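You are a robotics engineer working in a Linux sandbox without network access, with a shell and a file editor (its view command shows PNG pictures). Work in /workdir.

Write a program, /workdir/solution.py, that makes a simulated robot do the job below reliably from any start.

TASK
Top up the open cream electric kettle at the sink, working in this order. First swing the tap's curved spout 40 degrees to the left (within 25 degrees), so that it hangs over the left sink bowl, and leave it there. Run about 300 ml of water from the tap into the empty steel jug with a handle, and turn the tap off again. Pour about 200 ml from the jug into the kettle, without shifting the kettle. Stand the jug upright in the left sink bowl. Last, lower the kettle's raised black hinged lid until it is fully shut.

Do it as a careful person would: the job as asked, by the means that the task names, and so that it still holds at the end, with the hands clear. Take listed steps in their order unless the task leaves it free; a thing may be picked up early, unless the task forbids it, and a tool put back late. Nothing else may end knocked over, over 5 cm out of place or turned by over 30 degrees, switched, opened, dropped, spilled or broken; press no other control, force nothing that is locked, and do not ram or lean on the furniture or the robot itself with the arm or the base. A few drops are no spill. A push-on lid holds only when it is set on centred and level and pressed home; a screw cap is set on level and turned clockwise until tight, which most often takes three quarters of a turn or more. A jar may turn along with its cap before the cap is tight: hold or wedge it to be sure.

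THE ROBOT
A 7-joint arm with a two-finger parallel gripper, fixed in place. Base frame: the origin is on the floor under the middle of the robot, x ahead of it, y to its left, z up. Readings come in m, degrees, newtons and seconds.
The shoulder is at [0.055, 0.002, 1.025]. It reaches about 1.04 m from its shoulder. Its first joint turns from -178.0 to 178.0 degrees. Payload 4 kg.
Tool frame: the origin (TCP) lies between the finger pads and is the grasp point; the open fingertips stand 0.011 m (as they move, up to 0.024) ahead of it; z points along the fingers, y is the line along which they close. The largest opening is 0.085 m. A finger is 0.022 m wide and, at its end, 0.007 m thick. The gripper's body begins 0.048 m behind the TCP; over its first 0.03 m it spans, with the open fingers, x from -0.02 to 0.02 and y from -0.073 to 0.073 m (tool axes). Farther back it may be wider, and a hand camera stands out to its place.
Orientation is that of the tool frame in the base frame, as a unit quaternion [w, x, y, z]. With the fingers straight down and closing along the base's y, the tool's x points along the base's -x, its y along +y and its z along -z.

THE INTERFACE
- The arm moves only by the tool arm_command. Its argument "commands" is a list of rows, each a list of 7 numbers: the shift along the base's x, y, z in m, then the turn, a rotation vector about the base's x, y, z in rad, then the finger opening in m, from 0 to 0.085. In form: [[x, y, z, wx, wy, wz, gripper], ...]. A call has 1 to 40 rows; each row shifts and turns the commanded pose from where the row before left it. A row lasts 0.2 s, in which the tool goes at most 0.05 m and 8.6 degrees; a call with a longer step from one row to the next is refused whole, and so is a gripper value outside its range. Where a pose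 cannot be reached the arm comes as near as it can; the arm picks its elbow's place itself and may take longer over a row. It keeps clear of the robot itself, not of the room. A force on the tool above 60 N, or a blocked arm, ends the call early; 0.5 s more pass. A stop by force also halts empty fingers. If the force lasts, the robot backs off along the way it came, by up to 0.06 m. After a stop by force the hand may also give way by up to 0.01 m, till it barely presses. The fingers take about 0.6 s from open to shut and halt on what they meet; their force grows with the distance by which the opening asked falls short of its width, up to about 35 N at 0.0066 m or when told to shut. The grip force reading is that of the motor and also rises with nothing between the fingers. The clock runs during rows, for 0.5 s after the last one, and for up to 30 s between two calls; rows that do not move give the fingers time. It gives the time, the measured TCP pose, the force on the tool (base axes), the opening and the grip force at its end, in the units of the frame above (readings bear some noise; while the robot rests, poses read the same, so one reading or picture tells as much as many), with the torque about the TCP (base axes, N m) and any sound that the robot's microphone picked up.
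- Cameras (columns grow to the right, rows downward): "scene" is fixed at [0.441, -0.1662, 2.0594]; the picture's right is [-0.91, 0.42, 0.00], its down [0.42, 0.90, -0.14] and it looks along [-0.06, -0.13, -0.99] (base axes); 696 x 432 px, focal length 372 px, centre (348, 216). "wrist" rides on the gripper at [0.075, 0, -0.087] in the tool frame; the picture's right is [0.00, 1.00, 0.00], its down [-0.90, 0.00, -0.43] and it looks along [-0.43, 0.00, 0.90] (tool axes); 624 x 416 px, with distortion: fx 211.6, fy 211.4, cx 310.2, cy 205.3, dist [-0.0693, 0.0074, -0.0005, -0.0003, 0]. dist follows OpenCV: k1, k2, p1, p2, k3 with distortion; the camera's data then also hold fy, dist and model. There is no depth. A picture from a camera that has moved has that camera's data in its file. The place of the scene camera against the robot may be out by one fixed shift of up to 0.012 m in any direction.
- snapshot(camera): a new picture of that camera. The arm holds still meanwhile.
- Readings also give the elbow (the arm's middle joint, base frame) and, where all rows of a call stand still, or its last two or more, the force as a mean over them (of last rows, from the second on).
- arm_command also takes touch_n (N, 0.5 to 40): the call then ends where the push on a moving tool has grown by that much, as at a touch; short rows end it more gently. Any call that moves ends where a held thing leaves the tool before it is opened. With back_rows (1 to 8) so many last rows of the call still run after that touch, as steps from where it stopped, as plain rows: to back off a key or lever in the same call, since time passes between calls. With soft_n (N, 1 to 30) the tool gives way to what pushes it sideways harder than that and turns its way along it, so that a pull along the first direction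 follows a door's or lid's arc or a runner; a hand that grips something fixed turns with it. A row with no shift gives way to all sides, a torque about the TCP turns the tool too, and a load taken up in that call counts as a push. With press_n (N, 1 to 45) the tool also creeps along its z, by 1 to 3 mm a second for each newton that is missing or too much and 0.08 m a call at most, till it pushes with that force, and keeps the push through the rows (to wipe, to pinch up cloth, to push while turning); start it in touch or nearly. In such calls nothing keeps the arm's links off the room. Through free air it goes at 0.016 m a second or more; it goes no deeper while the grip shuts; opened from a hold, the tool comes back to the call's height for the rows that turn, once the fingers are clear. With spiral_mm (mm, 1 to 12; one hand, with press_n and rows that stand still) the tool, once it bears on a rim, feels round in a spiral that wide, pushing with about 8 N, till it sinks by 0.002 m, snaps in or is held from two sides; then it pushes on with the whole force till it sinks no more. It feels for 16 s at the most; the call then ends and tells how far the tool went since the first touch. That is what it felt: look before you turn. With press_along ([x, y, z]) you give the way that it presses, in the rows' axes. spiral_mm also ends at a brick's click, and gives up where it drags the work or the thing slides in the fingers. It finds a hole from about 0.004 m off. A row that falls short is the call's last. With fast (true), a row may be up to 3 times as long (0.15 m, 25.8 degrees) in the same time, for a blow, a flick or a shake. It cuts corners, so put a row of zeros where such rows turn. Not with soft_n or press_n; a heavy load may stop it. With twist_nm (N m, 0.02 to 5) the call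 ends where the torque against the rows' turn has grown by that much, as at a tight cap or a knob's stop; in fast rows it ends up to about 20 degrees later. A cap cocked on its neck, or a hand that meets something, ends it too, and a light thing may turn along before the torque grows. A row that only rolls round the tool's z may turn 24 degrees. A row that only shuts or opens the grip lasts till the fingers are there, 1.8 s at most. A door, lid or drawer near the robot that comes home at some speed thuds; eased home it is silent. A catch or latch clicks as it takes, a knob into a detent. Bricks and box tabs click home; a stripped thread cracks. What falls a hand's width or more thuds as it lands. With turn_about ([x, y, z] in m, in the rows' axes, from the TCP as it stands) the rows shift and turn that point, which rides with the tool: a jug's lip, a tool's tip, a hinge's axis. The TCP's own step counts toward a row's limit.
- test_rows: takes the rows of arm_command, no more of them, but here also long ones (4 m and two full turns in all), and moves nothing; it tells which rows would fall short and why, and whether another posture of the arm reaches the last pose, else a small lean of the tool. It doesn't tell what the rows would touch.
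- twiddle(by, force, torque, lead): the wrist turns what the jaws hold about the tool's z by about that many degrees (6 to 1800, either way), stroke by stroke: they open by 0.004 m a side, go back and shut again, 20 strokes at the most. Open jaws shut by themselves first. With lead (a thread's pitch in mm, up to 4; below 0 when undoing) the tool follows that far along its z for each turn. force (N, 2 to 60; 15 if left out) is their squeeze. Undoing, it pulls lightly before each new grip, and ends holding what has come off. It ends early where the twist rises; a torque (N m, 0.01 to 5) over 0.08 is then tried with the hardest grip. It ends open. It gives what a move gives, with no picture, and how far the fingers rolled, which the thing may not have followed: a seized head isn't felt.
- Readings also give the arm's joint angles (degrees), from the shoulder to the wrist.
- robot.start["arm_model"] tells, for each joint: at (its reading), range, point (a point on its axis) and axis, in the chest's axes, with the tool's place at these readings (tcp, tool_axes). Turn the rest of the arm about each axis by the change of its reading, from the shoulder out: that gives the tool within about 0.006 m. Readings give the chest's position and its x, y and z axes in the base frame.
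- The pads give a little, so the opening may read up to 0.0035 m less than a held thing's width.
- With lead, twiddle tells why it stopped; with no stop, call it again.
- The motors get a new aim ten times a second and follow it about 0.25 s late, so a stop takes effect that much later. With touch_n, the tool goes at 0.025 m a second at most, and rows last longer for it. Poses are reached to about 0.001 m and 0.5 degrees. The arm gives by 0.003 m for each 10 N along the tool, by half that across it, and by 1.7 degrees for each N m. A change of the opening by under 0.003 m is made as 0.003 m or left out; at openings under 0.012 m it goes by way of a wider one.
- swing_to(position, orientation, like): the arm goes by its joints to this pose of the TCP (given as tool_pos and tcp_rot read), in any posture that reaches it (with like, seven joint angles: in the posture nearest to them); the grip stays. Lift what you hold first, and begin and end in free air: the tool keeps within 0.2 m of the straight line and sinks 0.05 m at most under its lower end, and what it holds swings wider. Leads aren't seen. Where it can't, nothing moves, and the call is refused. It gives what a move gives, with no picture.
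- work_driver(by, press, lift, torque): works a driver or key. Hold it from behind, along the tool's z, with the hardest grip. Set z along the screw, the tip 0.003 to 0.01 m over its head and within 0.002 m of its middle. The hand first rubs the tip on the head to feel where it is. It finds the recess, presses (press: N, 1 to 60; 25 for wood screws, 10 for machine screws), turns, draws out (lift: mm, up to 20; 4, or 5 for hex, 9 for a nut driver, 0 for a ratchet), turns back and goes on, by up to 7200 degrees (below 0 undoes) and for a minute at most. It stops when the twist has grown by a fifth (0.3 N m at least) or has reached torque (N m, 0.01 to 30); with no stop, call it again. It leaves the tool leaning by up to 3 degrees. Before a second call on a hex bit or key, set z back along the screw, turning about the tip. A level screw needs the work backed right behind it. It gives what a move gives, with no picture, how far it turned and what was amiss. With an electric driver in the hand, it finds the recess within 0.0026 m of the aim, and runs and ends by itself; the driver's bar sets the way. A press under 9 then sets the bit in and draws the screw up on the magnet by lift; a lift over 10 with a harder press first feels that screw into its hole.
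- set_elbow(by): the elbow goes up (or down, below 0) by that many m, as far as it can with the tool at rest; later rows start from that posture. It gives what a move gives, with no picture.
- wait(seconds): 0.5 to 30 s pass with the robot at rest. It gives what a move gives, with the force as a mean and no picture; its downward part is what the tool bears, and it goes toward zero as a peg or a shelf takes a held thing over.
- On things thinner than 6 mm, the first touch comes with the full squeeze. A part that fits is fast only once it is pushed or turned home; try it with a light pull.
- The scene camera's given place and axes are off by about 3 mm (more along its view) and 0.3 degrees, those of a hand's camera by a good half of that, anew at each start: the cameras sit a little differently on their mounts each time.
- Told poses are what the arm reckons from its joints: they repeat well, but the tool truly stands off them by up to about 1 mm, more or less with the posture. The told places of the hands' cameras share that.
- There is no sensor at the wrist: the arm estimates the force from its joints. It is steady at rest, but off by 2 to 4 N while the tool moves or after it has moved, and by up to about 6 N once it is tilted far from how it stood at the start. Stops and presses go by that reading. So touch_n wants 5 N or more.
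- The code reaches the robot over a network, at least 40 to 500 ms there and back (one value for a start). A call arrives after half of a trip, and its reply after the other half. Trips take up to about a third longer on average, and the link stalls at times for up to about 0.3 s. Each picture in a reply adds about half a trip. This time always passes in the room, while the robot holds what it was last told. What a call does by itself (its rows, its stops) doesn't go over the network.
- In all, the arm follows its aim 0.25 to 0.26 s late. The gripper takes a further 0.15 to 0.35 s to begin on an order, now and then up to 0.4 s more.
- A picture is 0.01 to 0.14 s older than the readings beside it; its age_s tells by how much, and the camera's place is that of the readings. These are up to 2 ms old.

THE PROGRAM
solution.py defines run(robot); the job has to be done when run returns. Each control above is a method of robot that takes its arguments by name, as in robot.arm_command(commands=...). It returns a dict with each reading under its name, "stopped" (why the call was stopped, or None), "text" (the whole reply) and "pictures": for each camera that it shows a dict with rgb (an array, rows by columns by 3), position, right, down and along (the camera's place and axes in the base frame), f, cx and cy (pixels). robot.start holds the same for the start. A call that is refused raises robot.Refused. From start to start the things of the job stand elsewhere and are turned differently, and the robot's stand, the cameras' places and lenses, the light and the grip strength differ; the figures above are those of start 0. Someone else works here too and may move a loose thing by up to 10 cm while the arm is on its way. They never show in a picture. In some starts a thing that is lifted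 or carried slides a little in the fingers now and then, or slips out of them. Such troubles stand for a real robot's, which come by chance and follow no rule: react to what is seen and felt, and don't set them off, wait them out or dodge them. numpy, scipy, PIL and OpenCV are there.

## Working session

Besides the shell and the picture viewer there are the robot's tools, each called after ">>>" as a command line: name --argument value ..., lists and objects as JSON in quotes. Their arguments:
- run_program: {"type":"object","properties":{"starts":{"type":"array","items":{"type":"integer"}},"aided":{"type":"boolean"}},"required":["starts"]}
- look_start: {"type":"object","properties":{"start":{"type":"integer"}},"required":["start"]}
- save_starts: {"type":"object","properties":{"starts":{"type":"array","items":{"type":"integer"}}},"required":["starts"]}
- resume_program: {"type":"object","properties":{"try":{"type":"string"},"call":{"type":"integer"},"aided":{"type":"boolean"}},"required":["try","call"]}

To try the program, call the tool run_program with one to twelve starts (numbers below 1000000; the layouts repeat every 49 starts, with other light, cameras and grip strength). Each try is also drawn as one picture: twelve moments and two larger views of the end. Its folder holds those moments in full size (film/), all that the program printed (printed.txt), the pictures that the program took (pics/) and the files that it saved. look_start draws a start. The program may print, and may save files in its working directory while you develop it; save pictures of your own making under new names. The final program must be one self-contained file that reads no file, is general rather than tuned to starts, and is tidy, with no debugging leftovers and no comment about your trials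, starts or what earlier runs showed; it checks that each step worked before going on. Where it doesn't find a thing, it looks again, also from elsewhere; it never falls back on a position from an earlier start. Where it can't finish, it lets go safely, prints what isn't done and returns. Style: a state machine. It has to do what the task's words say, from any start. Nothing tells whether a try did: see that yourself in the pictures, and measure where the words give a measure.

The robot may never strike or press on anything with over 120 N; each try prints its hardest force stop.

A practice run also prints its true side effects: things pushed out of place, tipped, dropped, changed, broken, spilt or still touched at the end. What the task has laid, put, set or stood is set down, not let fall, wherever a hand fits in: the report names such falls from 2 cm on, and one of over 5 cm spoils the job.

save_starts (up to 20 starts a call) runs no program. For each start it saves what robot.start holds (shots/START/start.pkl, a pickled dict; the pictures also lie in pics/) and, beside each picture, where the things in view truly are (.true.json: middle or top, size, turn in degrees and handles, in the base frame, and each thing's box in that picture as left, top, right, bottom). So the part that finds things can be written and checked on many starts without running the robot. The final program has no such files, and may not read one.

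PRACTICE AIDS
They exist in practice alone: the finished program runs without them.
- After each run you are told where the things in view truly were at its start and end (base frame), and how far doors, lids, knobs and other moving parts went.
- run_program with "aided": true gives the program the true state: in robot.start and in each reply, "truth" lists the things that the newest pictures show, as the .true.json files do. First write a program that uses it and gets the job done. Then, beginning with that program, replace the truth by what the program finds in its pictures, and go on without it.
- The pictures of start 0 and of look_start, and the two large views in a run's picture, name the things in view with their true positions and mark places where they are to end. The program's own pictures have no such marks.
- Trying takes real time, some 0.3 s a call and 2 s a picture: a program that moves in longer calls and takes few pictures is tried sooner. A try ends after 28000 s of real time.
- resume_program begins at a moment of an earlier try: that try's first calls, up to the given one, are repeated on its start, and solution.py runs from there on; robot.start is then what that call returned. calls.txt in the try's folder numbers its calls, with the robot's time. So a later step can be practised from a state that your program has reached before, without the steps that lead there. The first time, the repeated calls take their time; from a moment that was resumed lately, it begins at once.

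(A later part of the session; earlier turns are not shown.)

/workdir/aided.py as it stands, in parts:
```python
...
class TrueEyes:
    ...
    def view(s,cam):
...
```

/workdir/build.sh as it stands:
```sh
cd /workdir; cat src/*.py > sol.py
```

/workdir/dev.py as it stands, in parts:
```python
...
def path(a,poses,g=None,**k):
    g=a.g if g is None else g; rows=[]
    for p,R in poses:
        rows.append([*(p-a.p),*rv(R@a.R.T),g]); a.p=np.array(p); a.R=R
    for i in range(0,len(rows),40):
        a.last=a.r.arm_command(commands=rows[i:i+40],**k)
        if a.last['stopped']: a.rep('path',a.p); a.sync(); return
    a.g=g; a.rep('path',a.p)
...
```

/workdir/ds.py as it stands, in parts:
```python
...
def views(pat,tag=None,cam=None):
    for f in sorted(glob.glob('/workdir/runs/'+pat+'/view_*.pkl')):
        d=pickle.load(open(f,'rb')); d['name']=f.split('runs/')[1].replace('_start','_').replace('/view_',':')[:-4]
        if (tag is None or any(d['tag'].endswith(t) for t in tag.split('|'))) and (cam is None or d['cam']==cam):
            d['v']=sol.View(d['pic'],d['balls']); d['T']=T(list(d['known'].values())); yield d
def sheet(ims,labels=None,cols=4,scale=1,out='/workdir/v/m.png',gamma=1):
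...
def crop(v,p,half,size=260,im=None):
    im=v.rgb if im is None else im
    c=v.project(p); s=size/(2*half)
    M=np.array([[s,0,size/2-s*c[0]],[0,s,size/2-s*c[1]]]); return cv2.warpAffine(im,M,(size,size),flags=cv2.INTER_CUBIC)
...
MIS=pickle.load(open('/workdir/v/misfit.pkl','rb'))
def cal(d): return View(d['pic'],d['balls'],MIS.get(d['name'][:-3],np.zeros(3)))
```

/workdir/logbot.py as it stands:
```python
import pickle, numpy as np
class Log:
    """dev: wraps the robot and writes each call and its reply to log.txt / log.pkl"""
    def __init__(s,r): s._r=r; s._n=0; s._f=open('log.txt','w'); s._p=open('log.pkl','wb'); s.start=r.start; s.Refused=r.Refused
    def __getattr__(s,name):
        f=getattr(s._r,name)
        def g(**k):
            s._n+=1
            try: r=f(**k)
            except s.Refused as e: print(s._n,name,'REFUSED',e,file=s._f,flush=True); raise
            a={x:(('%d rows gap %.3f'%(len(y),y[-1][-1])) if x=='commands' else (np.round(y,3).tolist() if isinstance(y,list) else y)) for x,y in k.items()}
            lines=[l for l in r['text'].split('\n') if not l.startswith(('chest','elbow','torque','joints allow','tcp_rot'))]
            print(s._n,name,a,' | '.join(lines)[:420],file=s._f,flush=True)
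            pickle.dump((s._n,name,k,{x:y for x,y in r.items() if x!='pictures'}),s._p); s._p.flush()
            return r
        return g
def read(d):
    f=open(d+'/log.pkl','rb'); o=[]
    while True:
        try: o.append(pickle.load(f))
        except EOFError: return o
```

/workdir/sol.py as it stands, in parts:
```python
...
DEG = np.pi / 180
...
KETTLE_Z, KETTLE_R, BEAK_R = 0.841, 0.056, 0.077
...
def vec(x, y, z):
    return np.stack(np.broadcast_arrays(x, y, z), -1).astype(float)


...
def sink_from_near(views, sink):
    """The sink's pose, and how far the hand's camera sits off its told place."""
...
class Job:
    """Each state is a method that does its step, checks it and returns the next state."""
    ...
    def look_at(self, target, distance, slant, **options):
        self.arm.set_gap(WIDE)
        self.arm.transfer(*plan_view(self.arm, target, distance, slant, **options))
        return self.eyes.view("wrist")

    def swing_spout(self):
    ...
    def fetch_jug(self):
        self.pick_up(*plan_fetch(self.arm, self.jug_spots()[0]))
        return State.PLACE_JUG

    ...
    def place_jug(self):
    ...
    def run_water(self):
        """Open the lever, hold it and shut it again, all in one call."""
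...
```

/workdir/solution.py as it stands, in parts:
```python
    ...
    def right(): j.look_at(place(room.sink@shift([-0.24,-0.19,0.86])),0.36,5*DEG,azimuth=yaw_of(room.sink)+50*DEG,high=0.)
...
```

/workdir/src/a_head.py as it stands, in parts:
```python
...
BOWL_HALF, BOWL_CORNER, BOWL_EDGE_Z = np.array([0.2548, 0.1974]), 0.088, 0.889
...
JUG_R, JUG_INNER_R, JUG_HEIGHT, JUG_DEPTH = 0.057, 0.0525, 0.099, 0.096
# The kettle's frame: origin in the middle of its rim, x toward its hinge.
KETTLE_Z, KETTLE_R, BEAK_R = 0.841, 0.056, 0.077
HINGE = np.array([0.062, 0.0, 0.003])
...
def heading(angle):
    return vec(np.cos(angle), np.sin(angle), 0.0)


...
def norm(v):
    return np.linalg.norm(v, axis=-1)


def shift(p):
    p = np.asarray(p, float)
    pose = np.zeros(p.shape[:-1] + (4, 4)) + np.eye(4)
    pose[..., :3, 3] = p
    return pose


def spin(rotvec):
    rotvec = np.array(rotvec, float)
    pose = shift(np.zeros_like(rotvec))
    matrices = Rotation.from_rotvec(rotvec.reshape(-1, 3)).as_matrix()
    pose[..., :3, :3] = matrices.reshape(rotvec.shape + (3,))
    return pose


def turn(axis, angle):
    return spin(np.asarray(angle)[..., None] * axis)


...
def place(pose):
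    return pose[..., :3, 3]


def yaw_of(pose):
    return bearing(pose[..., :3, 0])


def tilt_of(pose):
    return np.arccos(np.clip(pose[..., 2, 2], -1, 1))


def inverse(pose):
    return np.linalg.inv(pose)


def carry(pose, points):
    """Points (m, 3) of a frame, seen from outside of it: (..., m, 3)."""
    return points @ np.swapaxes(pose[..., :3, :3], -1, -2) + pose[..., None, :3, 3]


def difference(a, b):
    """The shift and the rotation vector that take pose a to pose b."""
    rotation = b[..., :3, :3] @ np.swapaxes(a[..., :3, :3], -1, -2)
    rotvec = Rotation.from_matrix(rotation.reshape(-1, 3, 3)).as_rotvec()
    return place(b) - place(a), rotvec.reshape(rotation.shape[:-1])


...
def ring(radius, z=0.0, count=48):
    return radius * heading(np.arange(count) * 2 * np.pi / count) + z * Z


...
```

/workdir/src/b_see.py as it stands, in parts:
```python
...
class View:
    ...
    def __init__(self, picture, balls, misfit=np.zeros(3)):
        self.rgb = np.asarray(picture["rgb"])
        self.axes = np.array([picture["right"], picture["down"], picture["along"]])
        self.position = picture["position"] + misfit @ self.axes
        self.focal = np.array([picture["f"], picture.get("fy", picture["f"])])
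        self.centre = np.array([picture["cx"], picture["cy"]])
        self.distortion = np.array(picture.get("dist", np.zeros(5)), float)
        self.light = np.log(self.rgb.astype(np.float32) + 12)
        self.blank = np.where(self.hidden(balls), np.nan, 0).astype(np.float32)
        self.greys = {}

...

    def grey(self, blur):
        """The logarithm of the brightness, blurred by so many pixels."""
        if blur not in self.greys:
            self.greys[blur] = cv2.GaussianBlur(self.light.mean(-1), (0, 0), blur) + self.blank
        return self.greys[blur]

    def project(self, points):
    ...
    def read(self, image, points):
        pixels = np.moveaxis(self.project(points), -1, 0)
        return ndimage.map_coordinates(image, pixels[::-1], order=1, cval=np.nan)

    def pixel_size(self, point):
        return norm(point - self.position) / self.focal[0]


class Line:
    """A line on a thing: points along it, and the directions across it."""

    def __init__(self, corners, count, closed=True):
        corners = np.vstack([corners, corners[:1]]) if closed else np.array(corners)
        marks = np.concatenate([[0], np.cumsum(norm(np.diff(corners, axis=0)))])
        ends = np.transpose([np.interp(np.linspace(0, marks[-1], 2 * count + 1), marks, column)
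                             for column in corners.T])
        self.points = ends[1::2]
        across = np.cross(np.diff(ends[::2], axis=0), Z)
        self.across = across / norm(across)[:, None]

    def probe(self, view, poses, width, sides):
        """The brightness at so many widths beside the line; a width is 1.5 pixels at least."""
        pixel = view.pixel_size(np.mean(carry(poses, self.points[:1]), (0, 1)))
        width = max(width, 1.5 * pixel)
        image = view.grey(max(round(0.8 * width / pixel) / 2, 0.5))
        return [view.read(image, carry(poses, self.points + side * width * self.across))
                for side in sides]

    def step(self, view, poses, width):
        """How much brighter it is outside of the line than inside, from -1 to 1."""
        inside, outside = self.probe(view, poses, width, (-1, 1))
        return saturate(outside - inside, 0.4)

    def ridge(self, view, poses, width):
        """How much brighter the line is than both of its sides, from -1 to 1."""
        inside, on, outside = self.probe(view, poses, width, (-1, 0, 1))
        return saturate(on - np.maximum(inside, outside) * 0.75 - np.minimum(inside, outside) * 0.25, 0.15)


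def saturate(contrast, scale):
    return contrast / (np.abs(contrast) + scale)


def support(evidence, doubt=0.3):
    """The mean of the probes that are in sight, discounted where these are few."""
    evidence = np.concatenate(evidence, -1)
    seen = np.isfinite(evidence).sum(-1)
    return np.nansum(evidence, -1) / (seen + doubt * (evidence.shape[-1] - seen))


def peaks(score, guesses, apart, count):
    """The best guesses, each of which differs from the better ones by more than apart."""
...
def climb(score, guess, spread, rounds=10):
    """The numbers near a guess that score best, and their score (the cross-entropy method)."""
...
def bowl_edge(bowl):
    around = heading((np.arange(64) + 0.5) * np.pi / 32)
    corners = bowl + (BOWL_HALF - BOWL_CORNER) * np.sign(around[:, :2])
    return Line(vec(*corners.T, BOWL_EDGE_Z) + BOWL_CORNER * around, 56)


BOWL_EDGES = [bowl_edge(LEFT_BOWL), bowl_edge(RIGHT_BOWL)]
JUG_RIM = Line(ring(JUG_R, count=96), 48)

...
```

View /workdir/v/m.png

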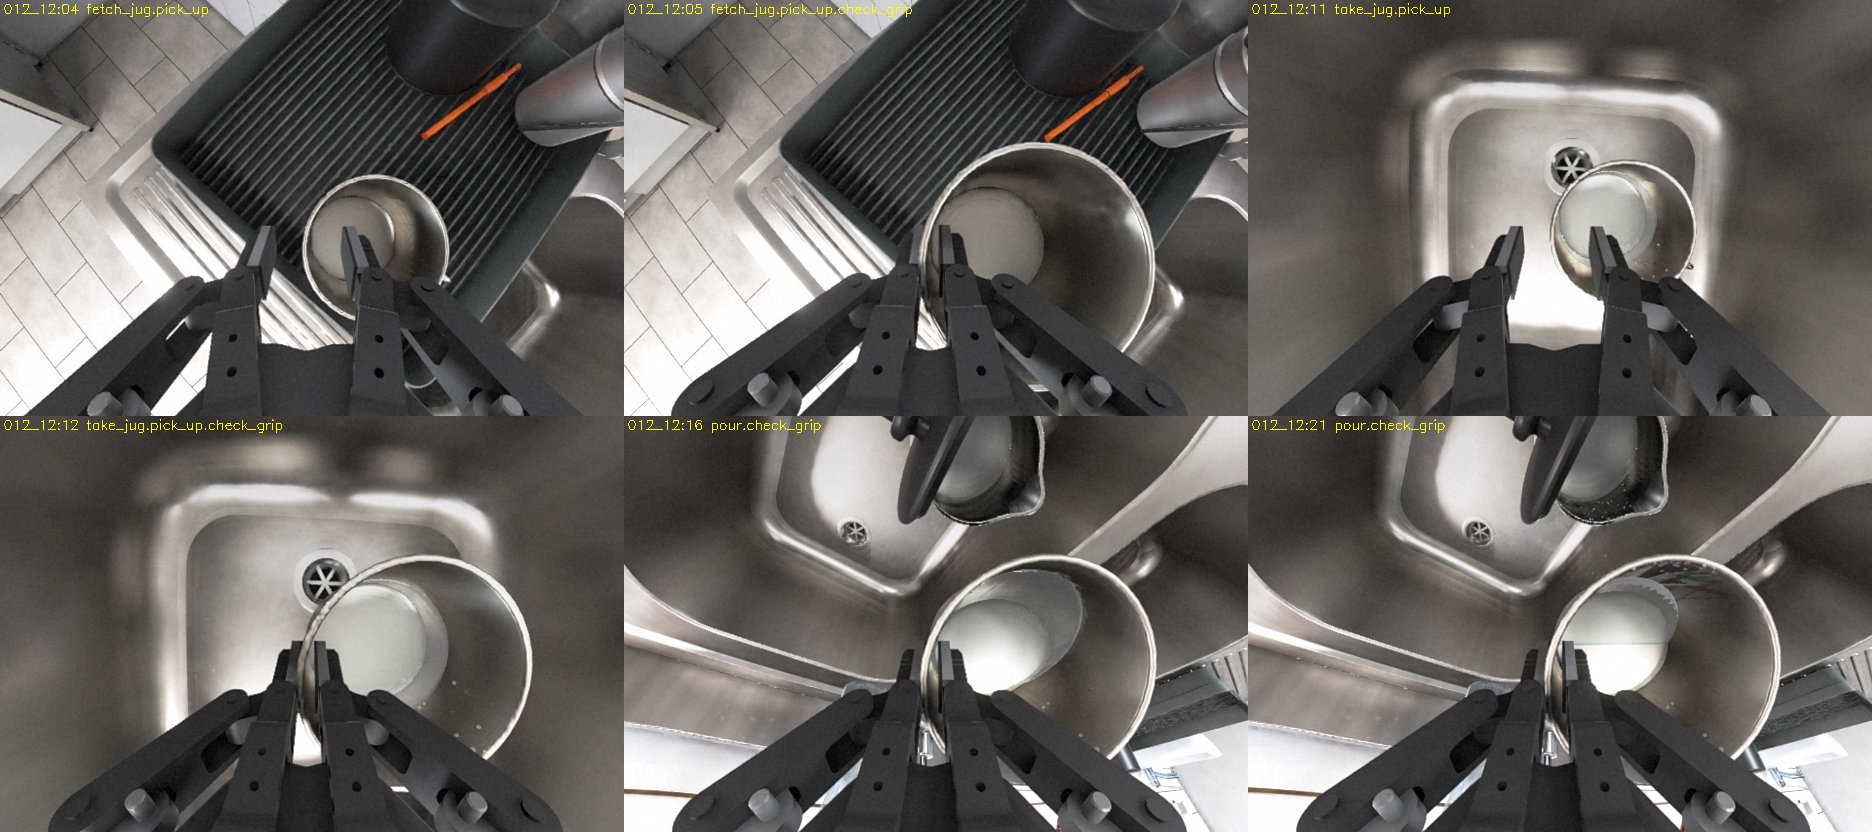

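```bash
cd /workdir && export OMP_NUM_THREADS=1 && cat >> src/b_see.py <<'E'

JUG_WIRES = [Line([[0.061, y, -0.008], [0.073, y, -0.010]], 5, closed=False) for y in (-0.0078, 0.0078)]


def standing_jug(view, spots):
    """The place of the jug's rim near one of the spots given, and how well it shows."""
    def score(width):
        return lambda places: support([JUG_RIM.ridge(view, shift(places), width)])
    width = max(0.005, 2 * view.pixel_size(spots.mean(0)))
    fits = [climb(score(0.003), spot, [0.003, 0.003, 0.002])
            for spot in peaks(score(width), spots, 0.025, 4)]
    return max(fits, key=lambda fit: fit[1]) + (sorted(f[1] for f in fits),)


def handle_scores(view, rim, yaws):
    poses = shift(rim) @ turn(Z, yaws)
    return support([wire.ridge(view, poses, 0.005) for wire in JUG_WIRES], doubt=1.0)


def held_jug(view, jug):
    """The pose of the jug in the hand, near the one expected, and how well its rim shows."""
    def pose(numbers):
        return jug @ shift(numbers[..., :3]) @ spin(vec(numbers[..., 3], numbers[..., 4], 0.0))

    def score(width):
        return lambda numbers: support([JUG_RIM.ridge(view, pose(numbers), width)], doubt=0.6)
    numbers, _ = climb(score(0.005), np.zeros(5), [0.004, 0.004, 0.004, 3 * DEG, 3 * DEG], 6)
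    numbers, best = climb(score(0.002), numbers, [0.001, 0.001, 0.002, 1.5 * DEG, 1.5 * DEG], 12)
    return pose(numbers), best


def kettle_rim():
    angles = np.linspace(-np.pi + 50 * DEG, np.pi - 50 * DEG, 200) + np.pi
    radii = KETTLE_R + (BEAK_R - KETTLE_R) * np.exp(-(np.abs(angles - np.pi) / (19 * DEG)) ** 1.5)
    return Line(radii[:, None] * heading(angles), 56, closed=False)


KETTLE_RIM = kettle_rim()
E
sh build.sh; cat > t1.py <<'E'
from ds import *
np.set_printoptions(precision=2)
ims=[]
for d in views('012*','check_grip'):
    v=cal(d); J=d['tool']@d['grip']; P,s=held_jug(v,J); st,rv=difference(J,P); Rt=d['tool'][:3,:3]
    tr=d['known']['steel jug']
    print(d['name'],d['tag'][-22:].ljust(22),st@Rt*1e3,rv@Rt/DEG,round(s,2),'tilt %.1f true %s'%(tilt_of(P)/DEG,tr['tilt']),'z %.4f'%P[2,3],tr['foot_top_z'])
# kettle rim radius vs angle
A=[]
ang=np.arange(-180,180,5)*DEG; rr=np.arange(.045,.09,.00025)
for d in views('013*','kettle.look_at'):
    v=cal(d); A.append(v.read(v.grey(0.5),carry(d['T']['kettle'],(rr[:,None,None]*heading(ang)).reshape(-1,3))).reshape(len(rr),-1))
A=np.nanmean(A,0); pk=rr[np.argmax(A-ndimage.uniform_filter1d(A,30,0),0)]
print(np.column_stack([ang/DEG,pk*1e3,pk[(-np.arange(72))%72]*1e3])[:37].T)
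E
python3 t1.py
```

```text
012_1:05 jug.pick_up.check_grip [0.56 0.88 1.94] [-0.25 -1.77 -0.16] 0.52 tilt 1.8 true 2 z 1.0815 [0.981, 1.087]
012_1:06 place_jug.check_grip   [0.68 0.6  4.65] [-2.04 -2.42 -1.21] 0.53 tilt 3.6 true 1 z 0.7790 [0.682, 0.785]
012_1:12 jug.pick_up.check_grip [0.94 0.84 2.82] [ 0.36 -1.55  0.2 ] 0.54 tilt 1.8 true 2 z 0.7817 [0.681, 0.787]
012_1:13 r.carry_jug.check_grip [0.66 1.08 3.24] [ 0.12 -1.68  0.05] 0.48 tilt 1.6 true 2 z 1.0762 [0.976, 1.081]
012_1:15 r.carry_jug.check_grip [1.21 0.34 4.14] [-0.34 -1.75 -0.21] 0.52 tilt 31.8 true 33 z 1.0882 [0.966, 1.141]
012_1:16 pour.check_grip        [0.87 0.18 4.9 ] [-1.07 -1.72 -0.62] 0.52 tilt 38.8 true 41 z 1.0078 [0.886, 1.071]
012_1:21 pour.check_grip        [0.94 0.25 4.68] [-1.06 -1.63 -0.62] 0.52 tilt 39.3 true 42 z 1.0075 [0.885, 1.071]
012_1:22 place_jug.check_grip   [0.16 1.05 2.78] [ 0.29 -0.49  0.16] 0.53 tilt 0.7 true 2 z 0.7810 [0.68, 0.786]
012_12:05 jug.pick_up.check_grip [ 1.42 -1.21  1.46] [ 0.24 -1.45  0.13] 0.56 tilt 2.0 true 2 z 1.0819 [0.98, 1.086]
012_12:06 place_jug.check_grip   [ 0.5  -0.63  2.39] [-0.3  -1.25 -0.19] 0.58 tilt 1.2 true 1 z 0.7813 [0.681, 0.786]
012_12:12 jug.pick_up.check_grip [1.53 0.15 2.14] [-0.79 -0.17 -0.29] 0.56 tilt 0.1 true 2 z 0.7810 [0.68, 0.786]
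012_12:13 r.carry_jug.check_grip [2.4  3.65 6.53] [-2.11 -5.01 -0.84] 0.49 tilt 5.7 true 1 z 1.0743 [0.978, 1.082]
012_12:15 r.carry_jug.check_grip [2.91 0.25 0.51] [0.55 0.59 0.21] 0.56 tilt 31.3 true 32 z 1.0873 [0.961, 1.138]
012_12:16 pour.check_grip        [3.3  0.52 0.4 ] [0.74 0.19 0.27] 0.57 tilt 39.7 true 40 z 1.0381 [0.911, 1.1]
012_12:21 pour.check_grip        [ 3.02  0.01 -0.7 ] [0.79 0.88 0.3 ] 0.56 tilt 39.2 true 40 z 1.0392 [0.911, 1.101]
012_12:22 place_jug.check_grip   [ 2.05 -0.66 -0.31] [0.82 0.62 0.31] 0.56 tilt 1.3 true 1 z 0.7836 [0.681, 0.785]
012_46:05 jug.pick_up.check_grip [ 2.52 -0.1   7.11] [-2.59 -3.69 -1.56] 0.54 tilt 4.2 true 2 z 1.0779 [0.98, 1.086]
012_46:06 place_jug.check_grip   [ 2.07 -0.46  7.6 ] [-3.39 -3.54 -2.02] 0.54 tilt 5.5 true 1 z 0.7780 [0.682, 0.786]
012_46:12 jug.pick_up.check_grip [ 1.68 -1.45  4.16] [ 0.01 -0.9  -0.  ] 0.55 tilt 1.0 true 2 z 0.7805 [0.679, 0.786]
012_46:13 r.carry_jug.check_grip [ 1.43 -1.49  5.32] [-1.38 -1.98 -0.8 ] 0.47 tilt 2.5 true 2 z 1.0753 [0.976, 1.081]
012_46:15 r.carry_jug.check_grip [ 2.14 -1.06  3.87] [-0.21 -0.83 -0.12] 0.56 tilt 30.8 true 33 z 1.1260 [0.986, 1.17]
012_46:16 pour.check_grip        [ 1.42 -0.69  3.71] [-0.07 -1.02 -0.04] 0.57 tilt 39.1 true 41 z 1.0540 [0.911, 1.107]
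012_46:21 pour.check_grip        [ 1.56 -1.09  3.61] [-0.15 -0.96 -0.09] 0.57 tilt 39.2 true 41 z 1.0545 [0.912, 1.107]
012_46:22 place_jug.check_grip   [ 1.23 -0.41  5.26] [-0.43 -1.08 -0.25] 0.54 tilt 1.0 true 2 z 0.7793 [0.68, 0.785]
[[-180.   -175.   -170.   -165.   -160.   -155.   -150.   -145.   -140.   -135.   -130.   -125.   -120.   -115.   -110.   -105.   -100.    -95.    -90.    -85.    -80.    -75.    -70.    -65.
   -60.    -55.    -50.    -45.    -40.    -35.    -30.    -25.    -20.    -15.    -10.     -5.      0.  ]
 [  77.75   76.75   45.     45.     62.     59.     58.     57.5    56.5    56.5    56.5    57.     56.25   56.5    57.     56.5    57.     57.     57.     57.     56.75   45.     45.     57.25
    57.25   57.5    45.     45.     60.25   45.     45.     60.25   89.75   45.     45.     45.     45.  ]
 [  77.75   76.     72.25   67.25   63.5    59.5    58.25   57.5    57.25   57.     57.     57.     57.     57.     57.25   57.25   57.75   57.5    57.25   57.     57.5    57.25   57.75   57.75
    58.25   58.25   57.5    45.     45.     45.     60.5    45.     45.     45.     45.     45.     45.  ]]
```

```bash
cd /workdir && export OMP_NUM_THREADS=1 && cat > t1.py <<'E'
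from ds import *
ims=[];ch=[];lab=[]
for s in ('012_start12','012_start46','012_start1'):
  for d in views(s):
    if d['name'][-2:] not in ('09','13','16','21','22','23'): continue
    v=cal(d); J=d['tool']@d['grip'] if d['grip'] is not None else d['T']['jug']; c=place(J@shift(-0.04*Z)); half=105 if d['grip'] is not None else 72
    ims.append(crop(v,c,half,300)); lab.append(d['name'])
    b=cv2.GaussianBlur(v.light[...,2]-v.light[...,0],(0,0),1.0); b=np.clip(128+(b-np.median(b))*700,0,255).astype(np.uint8)
    ch.append(crop(v,c,half,300,b))
o=[];l=[]
for k in range(3): o+=ims[6*k:6*k+6]+ch[6*k:6*k+6]; l+=lab[6*k:6*k+6]*2
sheet(o,l,6,0.9)
E
python3 t1.py
```

```text
(no output)
```

View /workdir/v/m.png

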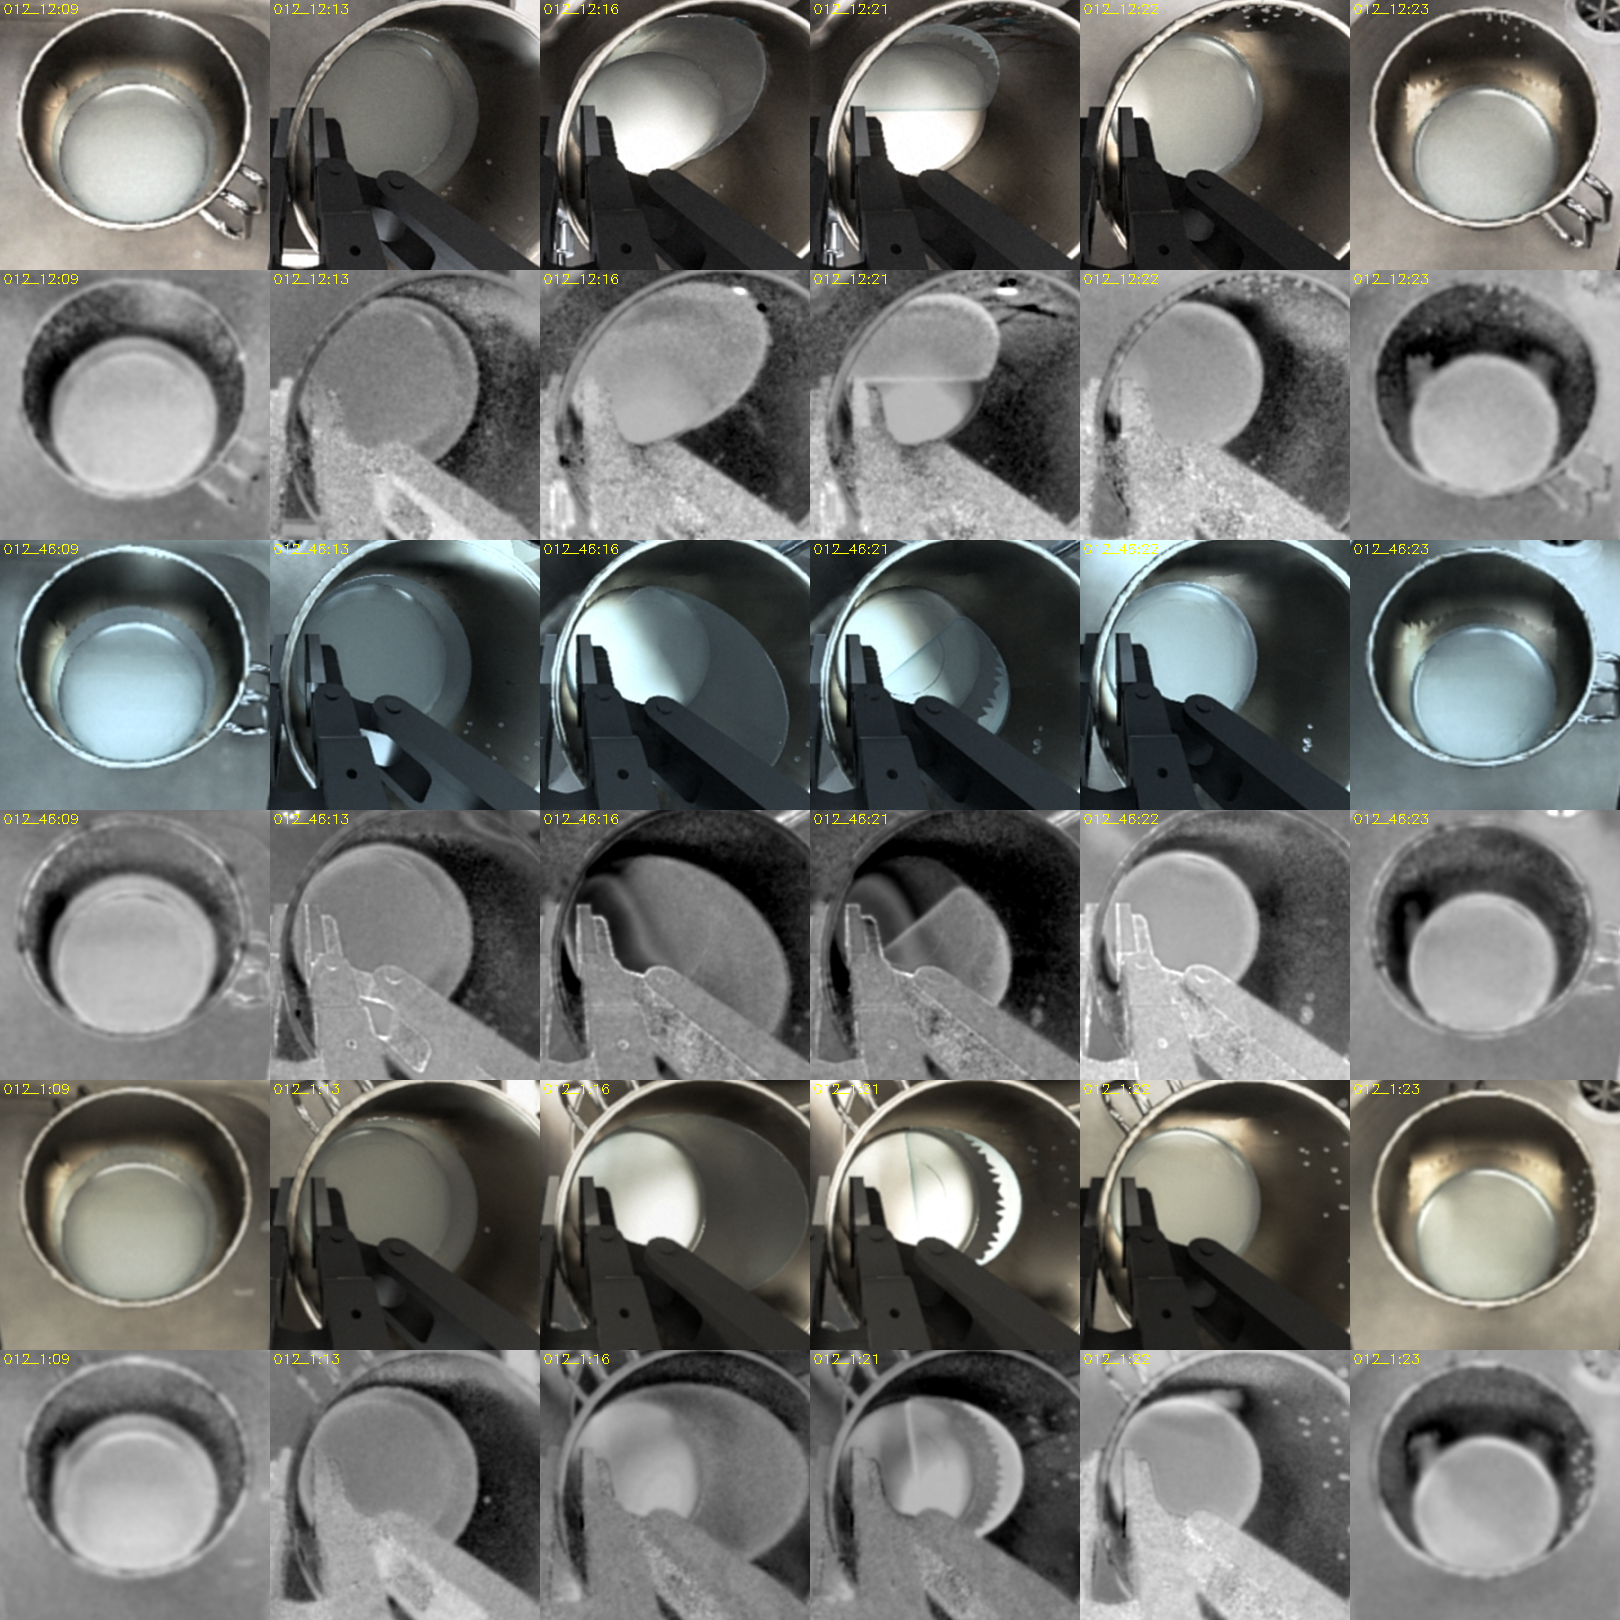

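```bash
cd /workdir && export OMP_NUM_THREADS=1 && python3 - <<'E'
s=open('src/b_see.py').read()
a=s.index('class Line:'); b=s.index('def saturate')
s=s[:a]+'''class Line:
    """A line on a thing: points along it, and the directions across it."""

    def __init__(self, points, across):
        self.points, self.across = points, across

    def probe(self, view, poses, width, sides, channel="bright"):
        """The picture at so many widths beside the line; a width is 1.5 pixels at least."""
        pixel = view.pixel_size(np.nanmean(carry(poses, self.points), (0, 1)))
        width = max(width, 1.5 * pixel)
        image = view.image(channel, max(round(0.8 * width / pixel) / 2, 0.5))
        return [view.read(image, carry(poses, self.points + side * width * self.across))
                for side in sides]

    def step(self, view, poses, width):
        """How much brighter it is outside of the line than inside, from -1 to 1."""
        inside, outside = self.probe(view, poses, width, (-1, 1))
        return saturate(outside - inside, 0.4)

    def ridge(self, view, poses, width):
        """How much brighter the line is than both of its sides, from -1 to 1."""
        inside, on, outside = self.probe(view, poses, width, (-1, 0, 1))
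        return saturate(on - 0.75 * np.maximum(inside, outside) - 0.25 * np.minimum(inside, outside), 0.15)

    def shore(self, view, poses, width):
        """How much bluer it is inside of the line than outside, from -1 to 1."""
        inside, outside = self.probe(view, poses, width, (-1, 1), "blue")
        return saturate(inside - outside, 0.1)


def trace(corners, count):
    """The level line through the corners; its outside is to the right."""
    corners = np.array(corners)
    marks = np.concatenate([[0], np.cumsum(norm(np.diff(corners, axis=0)))])
    ends = np.transpose([np.interp(np.linspace(0, marks[-1], 2 * count + 1), marks, column)
                         for column in corners.T])
    across = np.cross(np.diff(ends[::2], axis=0), Z)
    return Line(ends[1::2], across / norm(across)[:, None])


'''+s[b:]
s=s.replace('''    def grey(self, blur):
        """The logarithm of the brightness, blurred by so many pixels."""
        if blur not in self.greys:
            self.greys[blur] = cv2.GaussianBlur(self.light.mean(-1), (0, 0), blur) + self.blank
        return self.greys[blur]
''','''    def image(self, channel, blur):
        """The logarithm of the brightness, or of blue over red, blurred by so many pixels."""
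        if (channel, blur) not in self.images:
            sharp = self.light @ np.float32({"bright": [1 / 3] * 3, "blue": [-1, 0, 1]}[channel])
            self.images[channel, blur] = cv2.GaussianBlur(sharp, (0, 0), blur) + self.blank
        return self.images[channel, blur]
''').replace("self.greys = {}","self.images = {}")
s=s.replace('''    around = heading((np.arange(64) + 0.5) * np.pi / 32)''','''    around = heading((np.arange(65) + 0.5) * np.pi / 32)''').replace("return Line(vec(*corners.T, BOWL_EDGE_Z)","return trace(vec(*corners.T, BOWL_EDGE_Z)")
s=s.replace("JUG_RIM = Line(ring(JUG_R, count=96), 48)","JUG_RIM = Line(ring(JUG_R, count=64), ring(1.0, count=64))")
s=s.replace("[Line([[0.061, y, -0.008], [0.073, y, -0.010]], 5, closed=False)","[trace([[0.061, y, -0.008], [0.073, y, -0.010]], 5)")
a=s.index('def kettle_rim'); s=s[:a]+'''def kettle_rim():
    angles = np.arange(55, 306) * DEG
    radii = np.interp(np.abs(angles - np.pi) / DEG, [0, 5, 10, 15, 20, 25, 30, 45],
                      [BEAK_R, 0.0764, 0.072, 0.067, 0.0628, 0.0593, 0.058, KETTLE_R])
    return trace(radii[:, None] * heading(angles), 60)


KETTLE_RIM = kettle_rim()


def water_line(jugs, levels, eye):
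    """The water's edge in the jugs' frames, as far as an eye sees it through the mouth.

    The levels are heights over the jug's floor along its axis."""
    up = jugs[:, None, 2, :3]
    wall = ring(JUG_INNER_R, count=64)
    slope = up * [1, 1, 0] / up[..., 2:]
    depth = levels[:, None] - (slope * wall).sum(-1)
    dry = depth < 0
    steepness = np.maximum(norm(slope), 1e-6)[..., None]
    points = wall + np.where(dry[..., None], slope / steepness ** 2, Z) * depth[..., None] - JUG_DEPTH * Z
    across = np.where(dry[..., None], slope / steepness, wall / JUG_INNER_R)
    across = across - (across * up).sum(-1, keepdims=True) * up
    eye = carry(inverse(jugs), eye[None])
    mouth = points + (eye - points) * (points[..., 2] / (points[..., 2] - eye[..., 2]))[..., None]
    seen = (norm(mouth) < JUG_R - 0.005) & (points[..., 2] < 0)
    return Line(np.where(seen[..., None], points, np.nan), across / norm(across)[..., None])
'''
open('src/b_see.py','w').write(s)
s=open('src/a_head.py').read()
s=s.replace("KETTLE_Z, KETTLE_R, BEAK_R = 0.841, 0.056, 0.077","KETTLE_Z, KETTLE_R, BEAK_R = 0.841, 0.057, 0.0778")
open('src/a_head.py','w').write(s)
E
sh build.sh; cat > t1.py <<'E'
from ds import *
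np.set_printoptions(precision=2)
# unwrapped wall for empty jugs: bottom edge
ims=[]
for d in list(views('013*','rack.look_at'))[:4]+[d for d in views('012*') if d['name'][-2:] in ('03','04','07','08','09','23')]:
    v=cal(d); p,s,_=standing_jug(v,place(d['T']['jug'])[None]); p2,_=climb(lambda n:support([JUG_RIM.ridge(v,shift(vec(n[:,0],n[:,1],d['T']['jug'][2,3])),.003)]),p[:2],[.001,.001]); J=shift(p)
    out=[]
    for r in (.050,.052,.054,.056):
        sol.JUG_INNER_R=r; lv=np.arange(-.01,.06,.0005); Js=np.broadcast_to(J,(len(lv),4,4)); sc=support([water_line(Js,lv,v.position).shore(v,Js,0.002)]); k=np.argmax(sc*(lv>0)); out.append('%.1f(%.2f)'%(lv[k]*1e3,sc[k]))
    print(d['name'],(p-place(d['T']['jug']))*1e3,round(s,2),*out)
E
python3 t1.py
```

```text
013_100:01 [-1.12  0.53  1.02] 0.81 16.5(0.33) 3.0(0.32) 0.0(0.28) 0.0(0.16)
013_101:01 [-0.39  0.48  0.59] 0.81 11.0(0.41) 0.0(0.39) 0.0(0.29) 0.0(0.15)
013_102:01 [1.1  1.4  0.79] 0.8 13.0(0.34) 0.0(0.34) 0.0(0.25) 0.0(0.16)
013_103:01 [-1.88  0.68  1.05] 0.81 11.5(0.31) 0.0(0.31) 0.0(0.19) 0.0(0.10)
012_1:03 [-1.06 -0.69  0.03] 0.76 8.5(0.32) 0.5(0.28) 0.0(0.22) 0.0(0.16)
012_1:04 [-1.18 -0.88  0.83] 0.73 9.0(0.31) 2.0(0.28) 0.0(0.20) 0.0(0.12)
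012_1:07 [0.22 0.48 1.5 ] 0.61 7.5(0.31) 2.0(0.24) 0.0(0.19) 0.0(0.21)
012_1:08 [-0.06  0.32  1.85] 0.61 31.0(0.47) 25.0(0.50) 19.5(0.48) 14.0(0.44)
012_1:09 [ 0.71 -0.4   1.97] 0.62 47.5(0.44) 42.0(0.50) 36.5(0.49) 31.5(0.46)
012_1:23 [-0.3  -0.77  1.66] 0.54 16.5(0.46) 10.0(0.49) 4.0(0.49) 0.0(0.44)
012_12:03 [ 0.11  0.92 -0.1 ] 0.78 8.5(0.39) 4.0(0.33) 0.0(0.27) 0.0(0.18)
012_12:04 [-0.54  1.13  0.68] 0.75 9.0(0.30) 1.5(0.32) 0.0(0.22) 3.0(0.09)
012_12:07 [0.11 0.71 1.27] 0.59 6.5(0.42) 0.5(0.33) 0.0(0.16) 1.0(0.16)
012_12:08 [0.37 0.7  1.25] 0.61 30.0(0.51) 24.0(0.53) 18.5(0.52) 13.0(0.47)
012_12:09 [0.64 0.77 1.23] 0.61 46.0(0.47) 40.5(0.54) 35.0(0.53) 29.5(0.49)
012_12:23 [0.37 0.02 2.01] 0.54 18.0(0.47) 12.5(0.49) 6.0(0.48) 0.0(0.44)
012_46:03 [ 0.96  1.77 -0.44] 0.74 14.5(0.25) 9.0(0.27) 2.5(0.29) 0.0(0.23)
012_46:04 [0.67 1.43 0.5 ] 0.71 12.5(0.16) 7.0(0.21) 1.0(0.24) 0.0(0.15)
012_46:07 [1.76 0.78 0.97] 0.57 14.0(0.34) 8.0(0.33) 2.5(0.29) 0.0(0.21)
012_46:08 [1.66 0.58 1.12] 0.59 31.0(0.49) 25.5(0.52) 19.5(0.50) 14.0(0.46)
012_46:09 [1.85 0.56 1.18] 0.61 46.5(0.47) 41.0(0.53) 35.5(0.51) 30.0(0.48)
012_46:23 [1.38 1.09 2.74] 0.55 17.0(0.50) 11.5(0.53) 5.5(0.52) 0.0(0.48)/workdir/sol.py:432: RuntimeWarning: invalid value encountered in divide
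  return Line(np.where(seen[..., None], points, np.nan), across / norm(across)[..., None])
```

```bash
cd /workdir && export OMP_NUM_THREADS=1 && cat > t1.py <<'E'
from ds import *
import warnings; warnings.simplefilter('ignore')
np.set_printoptions(precision=2)
for s in ('012_start12','012_start46','012_start1'):
  D={d['name'][-2:]:d for d in views(s)}
  for grp in (('08',),('09',),('11',),('09','11'),('23',)):
    V=[cal(D[k]) for k in grp]; J=[]
    for v,k in zip(V,grp):
        p=place(D[k]['T']['jug']); n,_=climb(lambda n:support([JUG_RIM.ridge(v,shift(n)@np.diag([.0573/.057,.0573/.057,1,1]),.002)]),p,[.001,.001,.001]); J.append(shift(n))
    out=[]
    for r in np.arange(.050,.057,.0005):
        sol.JUG_INNER_R=r; lv=np.arange(0,.06,.00025)
        sc=support([water_line(np.broadcast_to(j,(len(lv),4,4)),lv,v.position).shore(v,np.broadcast_to(j,(len(lv),4,4)),0.001) for v,j in zip(V,J)]); k=np.argmax(sc); out.append((sc[k],r*1e3,lv[k]*1e3))
    out=np.array(out); w=np.exp((out[:,0]-out[:,0].max())/.005); print(s,grp,(w@out)/w.sum(),out[:,0])
E
python3 t1.py
```

```text
012_start12 ('08',) [ 0.52 52.26 24.11] [0.48 0.5  0.51 0.52 0.52 0.52 0.52 0.51 0.51 0.5  0.49 0.49 0.47 0.46]
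012_start12 ('09',) [ 0.53 53.02 38.37] [0.44 0.47 0.5  0.51 0.52 0.53 0.53 0.52 0.52 0.52 0.51 0.5  0.49 0.48]
012_start12 ('11',) [ 0.46 53.99 35.05] [0.3  0.34 0.37 0.4  0.43 0.44 0.45 0.46 0.46 0.45 0.45 0.44 0.44 0.43]
012_start12 ('09', '11') [ 0.49 53.62 36.19] [0.38 0.41 0.44 0.46 0.47 0.49 0.49 0.49 0.49 0.49 0.48 0.47 0.47 0.46]
012_start12 ('23',) [ 0.49 52.49 11.94] [0.44 0.46 0.48 0.48 0.49 0.49 0.49 0.48 0.47 0.47 0.46 0.45 0.44 0.43]
012_start46 ('08',) [ 0.51 52.13 25.62] [0.46 0.49 0.5  0.51 0.51 0.51 0.5  0.5  0.5  0.49 0.47 0.47 0.46 0.45]
012_start46 ('09',) [ 0.52 52.62 40.12] [0.45 0.48 0.5  0.51 0.51 0.52 0.52 0.51 0.51 0.5  0.49 0.49 0.48 0.46]
012_start46 ('11',) [ 0.46 53.83 36.13] [0.17 0.24 0.31 0.37 0.42 0.44 0.45 0.46 0.46 0.45 0.45 0.43 0.42 0.41]
012_start46 ('09', '11') [ 0.48 53.33 37.92] [0.31 0.36 0.41 0.44 0.47 0.48 0.49 0.48 0.48 0.48 0.47 0.46 0.45 0.44]
012_start46 ('23',) [ 0.52 52.45 11.42] [0.47 0.5  0.51 0.52 0.53 0.53 0.52 0.52 0.51 0.51 0.5  0.49 0.48 0.47]
012_start1 ('08',) [ 0.49 52.58 24.18] [0.44 0.46 0.47 0.48 0.49 0.49 0.49 0.48 0.48 0.47 0.46 0.45 0.44 0.43]
012_start1 ('09',) [ 0.49 52.91 40.75] [0.41 0.44 0.46 0.48 0.48 0.49 0.49 0.49 0.48 0.48 0.47 0.47 0.46 0.45]
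012_start1 ('11',) [ 0.43 54.34 36.2 ] [0.22 0.26 0.33 0.37 0.4  0.41 0.43 0.43 0.44 0.43 0.43 0.43 0.42 0.43]
012_start1 ('09', '11') [ 0.46 53.7  38.14] [0.32 0.35 0.4  0.43 0.44 0.45 0.46 0.46 0.46 0.45 0.45 0.45 0.44 0.44]
012_start1 ('23',) [ 0.48 53.02  7.68] [0.44 0.45 0.46 0.47 0.48 0.48 0.48 0.48 0.48 0.47 0.47 0.46 0.45 0.43]
```

```bash
cd /workdir && cat > solution.py <<'E'
import sys; sys.path.insert(0,'/workdir')
from aided import *
def run(robot):
    j=sol.Job(Log(robot)); room=j.room; arm=j.arm
    def t(): return j.eyes.t()
    room.sink,room.jug,room.kettle=t()['sink'],t()['jug'],t()['kettle']
    def left(): j.look_at(place(room.sink@shift([-0.24,0.17,0.86])),0.36,5*DEG,azimuth=yaw_of(room.sink)-40*DEG,high=0.)
    def right(): j.look_at(place(room.sink@shift([-0.24,-0.19,0.86])),0.36,5*DEG,azimuth=yaw_of(room.sink)+50*DEG,high=0.)
    left(); right()
    j.swing_spout(); j.fetch_jug(); j.place_jug()
    def top(): j.look_at(place(room.jug),0.17,0*DEG,high=12*DEG)
    def oblique(): j.look_at(place(room.jug),0.14,38*DEG,high=28*DEG)
    def dose(opening,hold):
        ramp=list(np.linspace(0,opening*DEG,5)[1:]); rows=ramp+[opening*DEG]*hold+ramp[-2::-1]+[0.,-3*DEG,-3*DEG]
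        sol.dose_rows=lambda d:(opening*DEG,rows); j.run_water(); print('dose',opening,hold,0.2*np.maximum(np.array(rows)/DEG-2,0).sum())
    top(); oblique()
    for o,h in ((12,16),(12,16),(12,16),(12,16),(20,7),(8,28)):
        dose(o,h); top(); oblique()
E
```

```text
(no output)
```

>>> run_program --starts '[104]' --aided true

```text
start 104: the program ran to its end; ended at 487 s after 172 calls; force stops 0; side effects: none; picture: runs/014_start104/film.png
truly, at the start (base frame, m): tap spout middle [0.495, -0.549, 1.193], turned to 0.0 degrees (shut 0.0, open 75.0); steel jug middle [0.723, -0.072, 0.96], turned -55.0 degrees; kettle middle [0.12, -0.598, 0.743], turned 146.0 degrees; left sink bowl top [0.509, -0.276, 0.645], turned -135.0 degrees; kettle lid middle [0.101, -0.586, 0.901], turned to 81.8 degrees (shut 0.0, open 82.0)
truly, at the end (base frame, m): tap spout middle [0.556, -0.528, 1.193], turned to -40.0 degrees (shut 0.0, open 75.0); steel jug middle [0.571, -0.38, 0.695], turned -71.0 degrees; kettle middle [0.12, -0.598, 0.743], turned 146.0 degrees; left sink bowl top [0.509, -0.276, 0.645], turned -135.0 degrees; kettle lid middle [0.101, -0.586, 0.901], turned to 81.8 degrees (shut 0.0, open 82.0); spray head middle [0.562, -0.398, 1.056], turned to 10.0 degrees (shut 0.0, open 30.0); tap lever middle [0.511, -0.606, 0.967], turned to -0.0 degrees (shut 0.0, open 50.0); kettle switch middle [0.153, -0.504, 0.667], turned to 0.0 degrees (shut 0.0, open 14.0); washing-up liquid bottle middle [0.53, -0.724, 1.01], turned -129.0 degrees
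truly, parts that move: tap spout turns from 0 (shut) to 75 (open) degrees: 0 at the start, -40 to 0 on the way, -40 at the end; kettle lid turns from 0 (shut) to 82 (open) degrees: 81.8 at the start, 81.8 to 81.8 on the way, 81.8 at the end; spray head turns from 0 (shut) to 30 (open) degrees: 10 at the start, 10 to 10 on the way, 10 at the end; tap lever turns from 0 (shut) to 50 (open) degrees: 0 at the start, 0 to 0.5 on the way, -0 at the end; teal tongs arm turns from -3 (shut) to 4 (open) degrees: -3 at the start, -3 to -3 on the way, -3 at the end; tongs arm turns from 0 (shut) to 20 (open) degrees: -0 at the start, -0 to -0 on the way, -0 at the end; kettle switch turns from 0 (shut) to 14 (open) degrees: 0 at the start, 0 to 0 on the way, 0 at the end
lever 0.0101 [0.0, -1.4, -0.7]
lever back [1.0, -3.8, -2.0] None
lever shut True [0.3, -4.2, -0.9] [-0.    -0.004  0.001]
dose 12 16 38.800000000000004
lever 0.0101 [-0.1, 0.9, -1.0]
lever back [1.6, -4.1, -1.6] None
lever shut True [0.6, -3.8, 0.3] [ 0.    -0.004  0.001]
dose 12 16 38.800000000000004
lever 0.0101 [-1.2, -1.1, -0.4]
lever back [1.4, -3.3, -2.8] None
lever shut True [-0.5, -2.8, -1.6] [ 0.    -0.004  0.001]
dose 12 16 38.800000000000004
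lever 0.0101 [-1.4, -1.9, 0.3]
lever back [0.1, -3.0, -2.8] None
lever shut True [-0.8, -3.8, -3.3] [ 0.    -0.004  0.001]
dose 12 16 38.800000000000004
lever 0.0101 [-0.1, -1.7, 1.1]
lever back [-0.7, -3.0, -2.4] None
lever shut True [-1.6, -4.2, -0.8] [ 0.    -0.004  0.   ]
dose 20 7 38.400000000000006
lever 0.0101 [-1.7, -0.9, -1.3]
lever back [-1.5, -6.5, -0.2] None
lever shut True [-0.7, -3.1, -1.2] [ 0.    -0.004  0.001]
dose 8 28 37.2
```

```bash
cd /workdir && export OMP_NUM_THREADS=1 && cat > t1.py <<'E'
from ds import *
L=list(views('014*','left.look_at|right.look_at')); o=sink_from_near([d['v'] for d in L],L[0]['T']['sink']); MIS[L[0]['name'][:-3]]=o[1]; print(o[1:]); pickle.dump(MIS,open('v/misfit.pkl','wb'))
ims=[];lab=[]
for tag,half in (('top.look_at',85),('oblique.look_at',110)):
  A=[];B=[]
  for d in views('014*',tag):
    v=cal(d); c=place(d['T']['jug']@shift(-0.02*Z)); A.append(crop(v,c,half,260)); 
    b=cv2.GaussianBlur(v.light[...,2]-v.light[...,0],(0,0),1.0); b=np.clip(128+(b-np.median(b))*700,0,255).astype(np.uint8); B.append(crop(v,c,half,260,b))
    print(d['name'],round(d['time']),(v.position-place(d['T']['jug'])))
  ims+=A+B
sheet(ims,None,7,0.95)
E
python3 t1.py
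```

```text
(array([ 0.0017, -0.0008,  0.0004]), np.float64(0.5558025031933805))
014_104:06 86 [-0.0001 -0.004   0.1704]
014_104:08 146 [ 0.0002 -0.0042  0.1705]
014_104:10 206 [ 0.0009 -0.004   0.1705]
014_104:12 271 [ 0.0005 -0.0042  0.1702]
014_104:14 335 [ 0.0007 -0.0039  0.1694]
014_104:16 401 [ 0.0007 -0.0035  0.17  ]
014_104:18 470 [ 0.0005 -0.0029  0.1699]
014_104:07 104 [-0.0636  0.0233  0.1214]
014_104:09 165 [-0.0636  0.0242  0.1219]
014_104:11 224 [-0.0633  0.0236  0.1221]
014_104:13 290 [-0.0634  0.0234  0.1222]
014_104:15 354 [-0.0631  0.0236  0.1213]
014_104:17 420 [-0.063   0.023   0.1222]
014_104:19 487 [-0.0633  0.0224  0.122 ]
```

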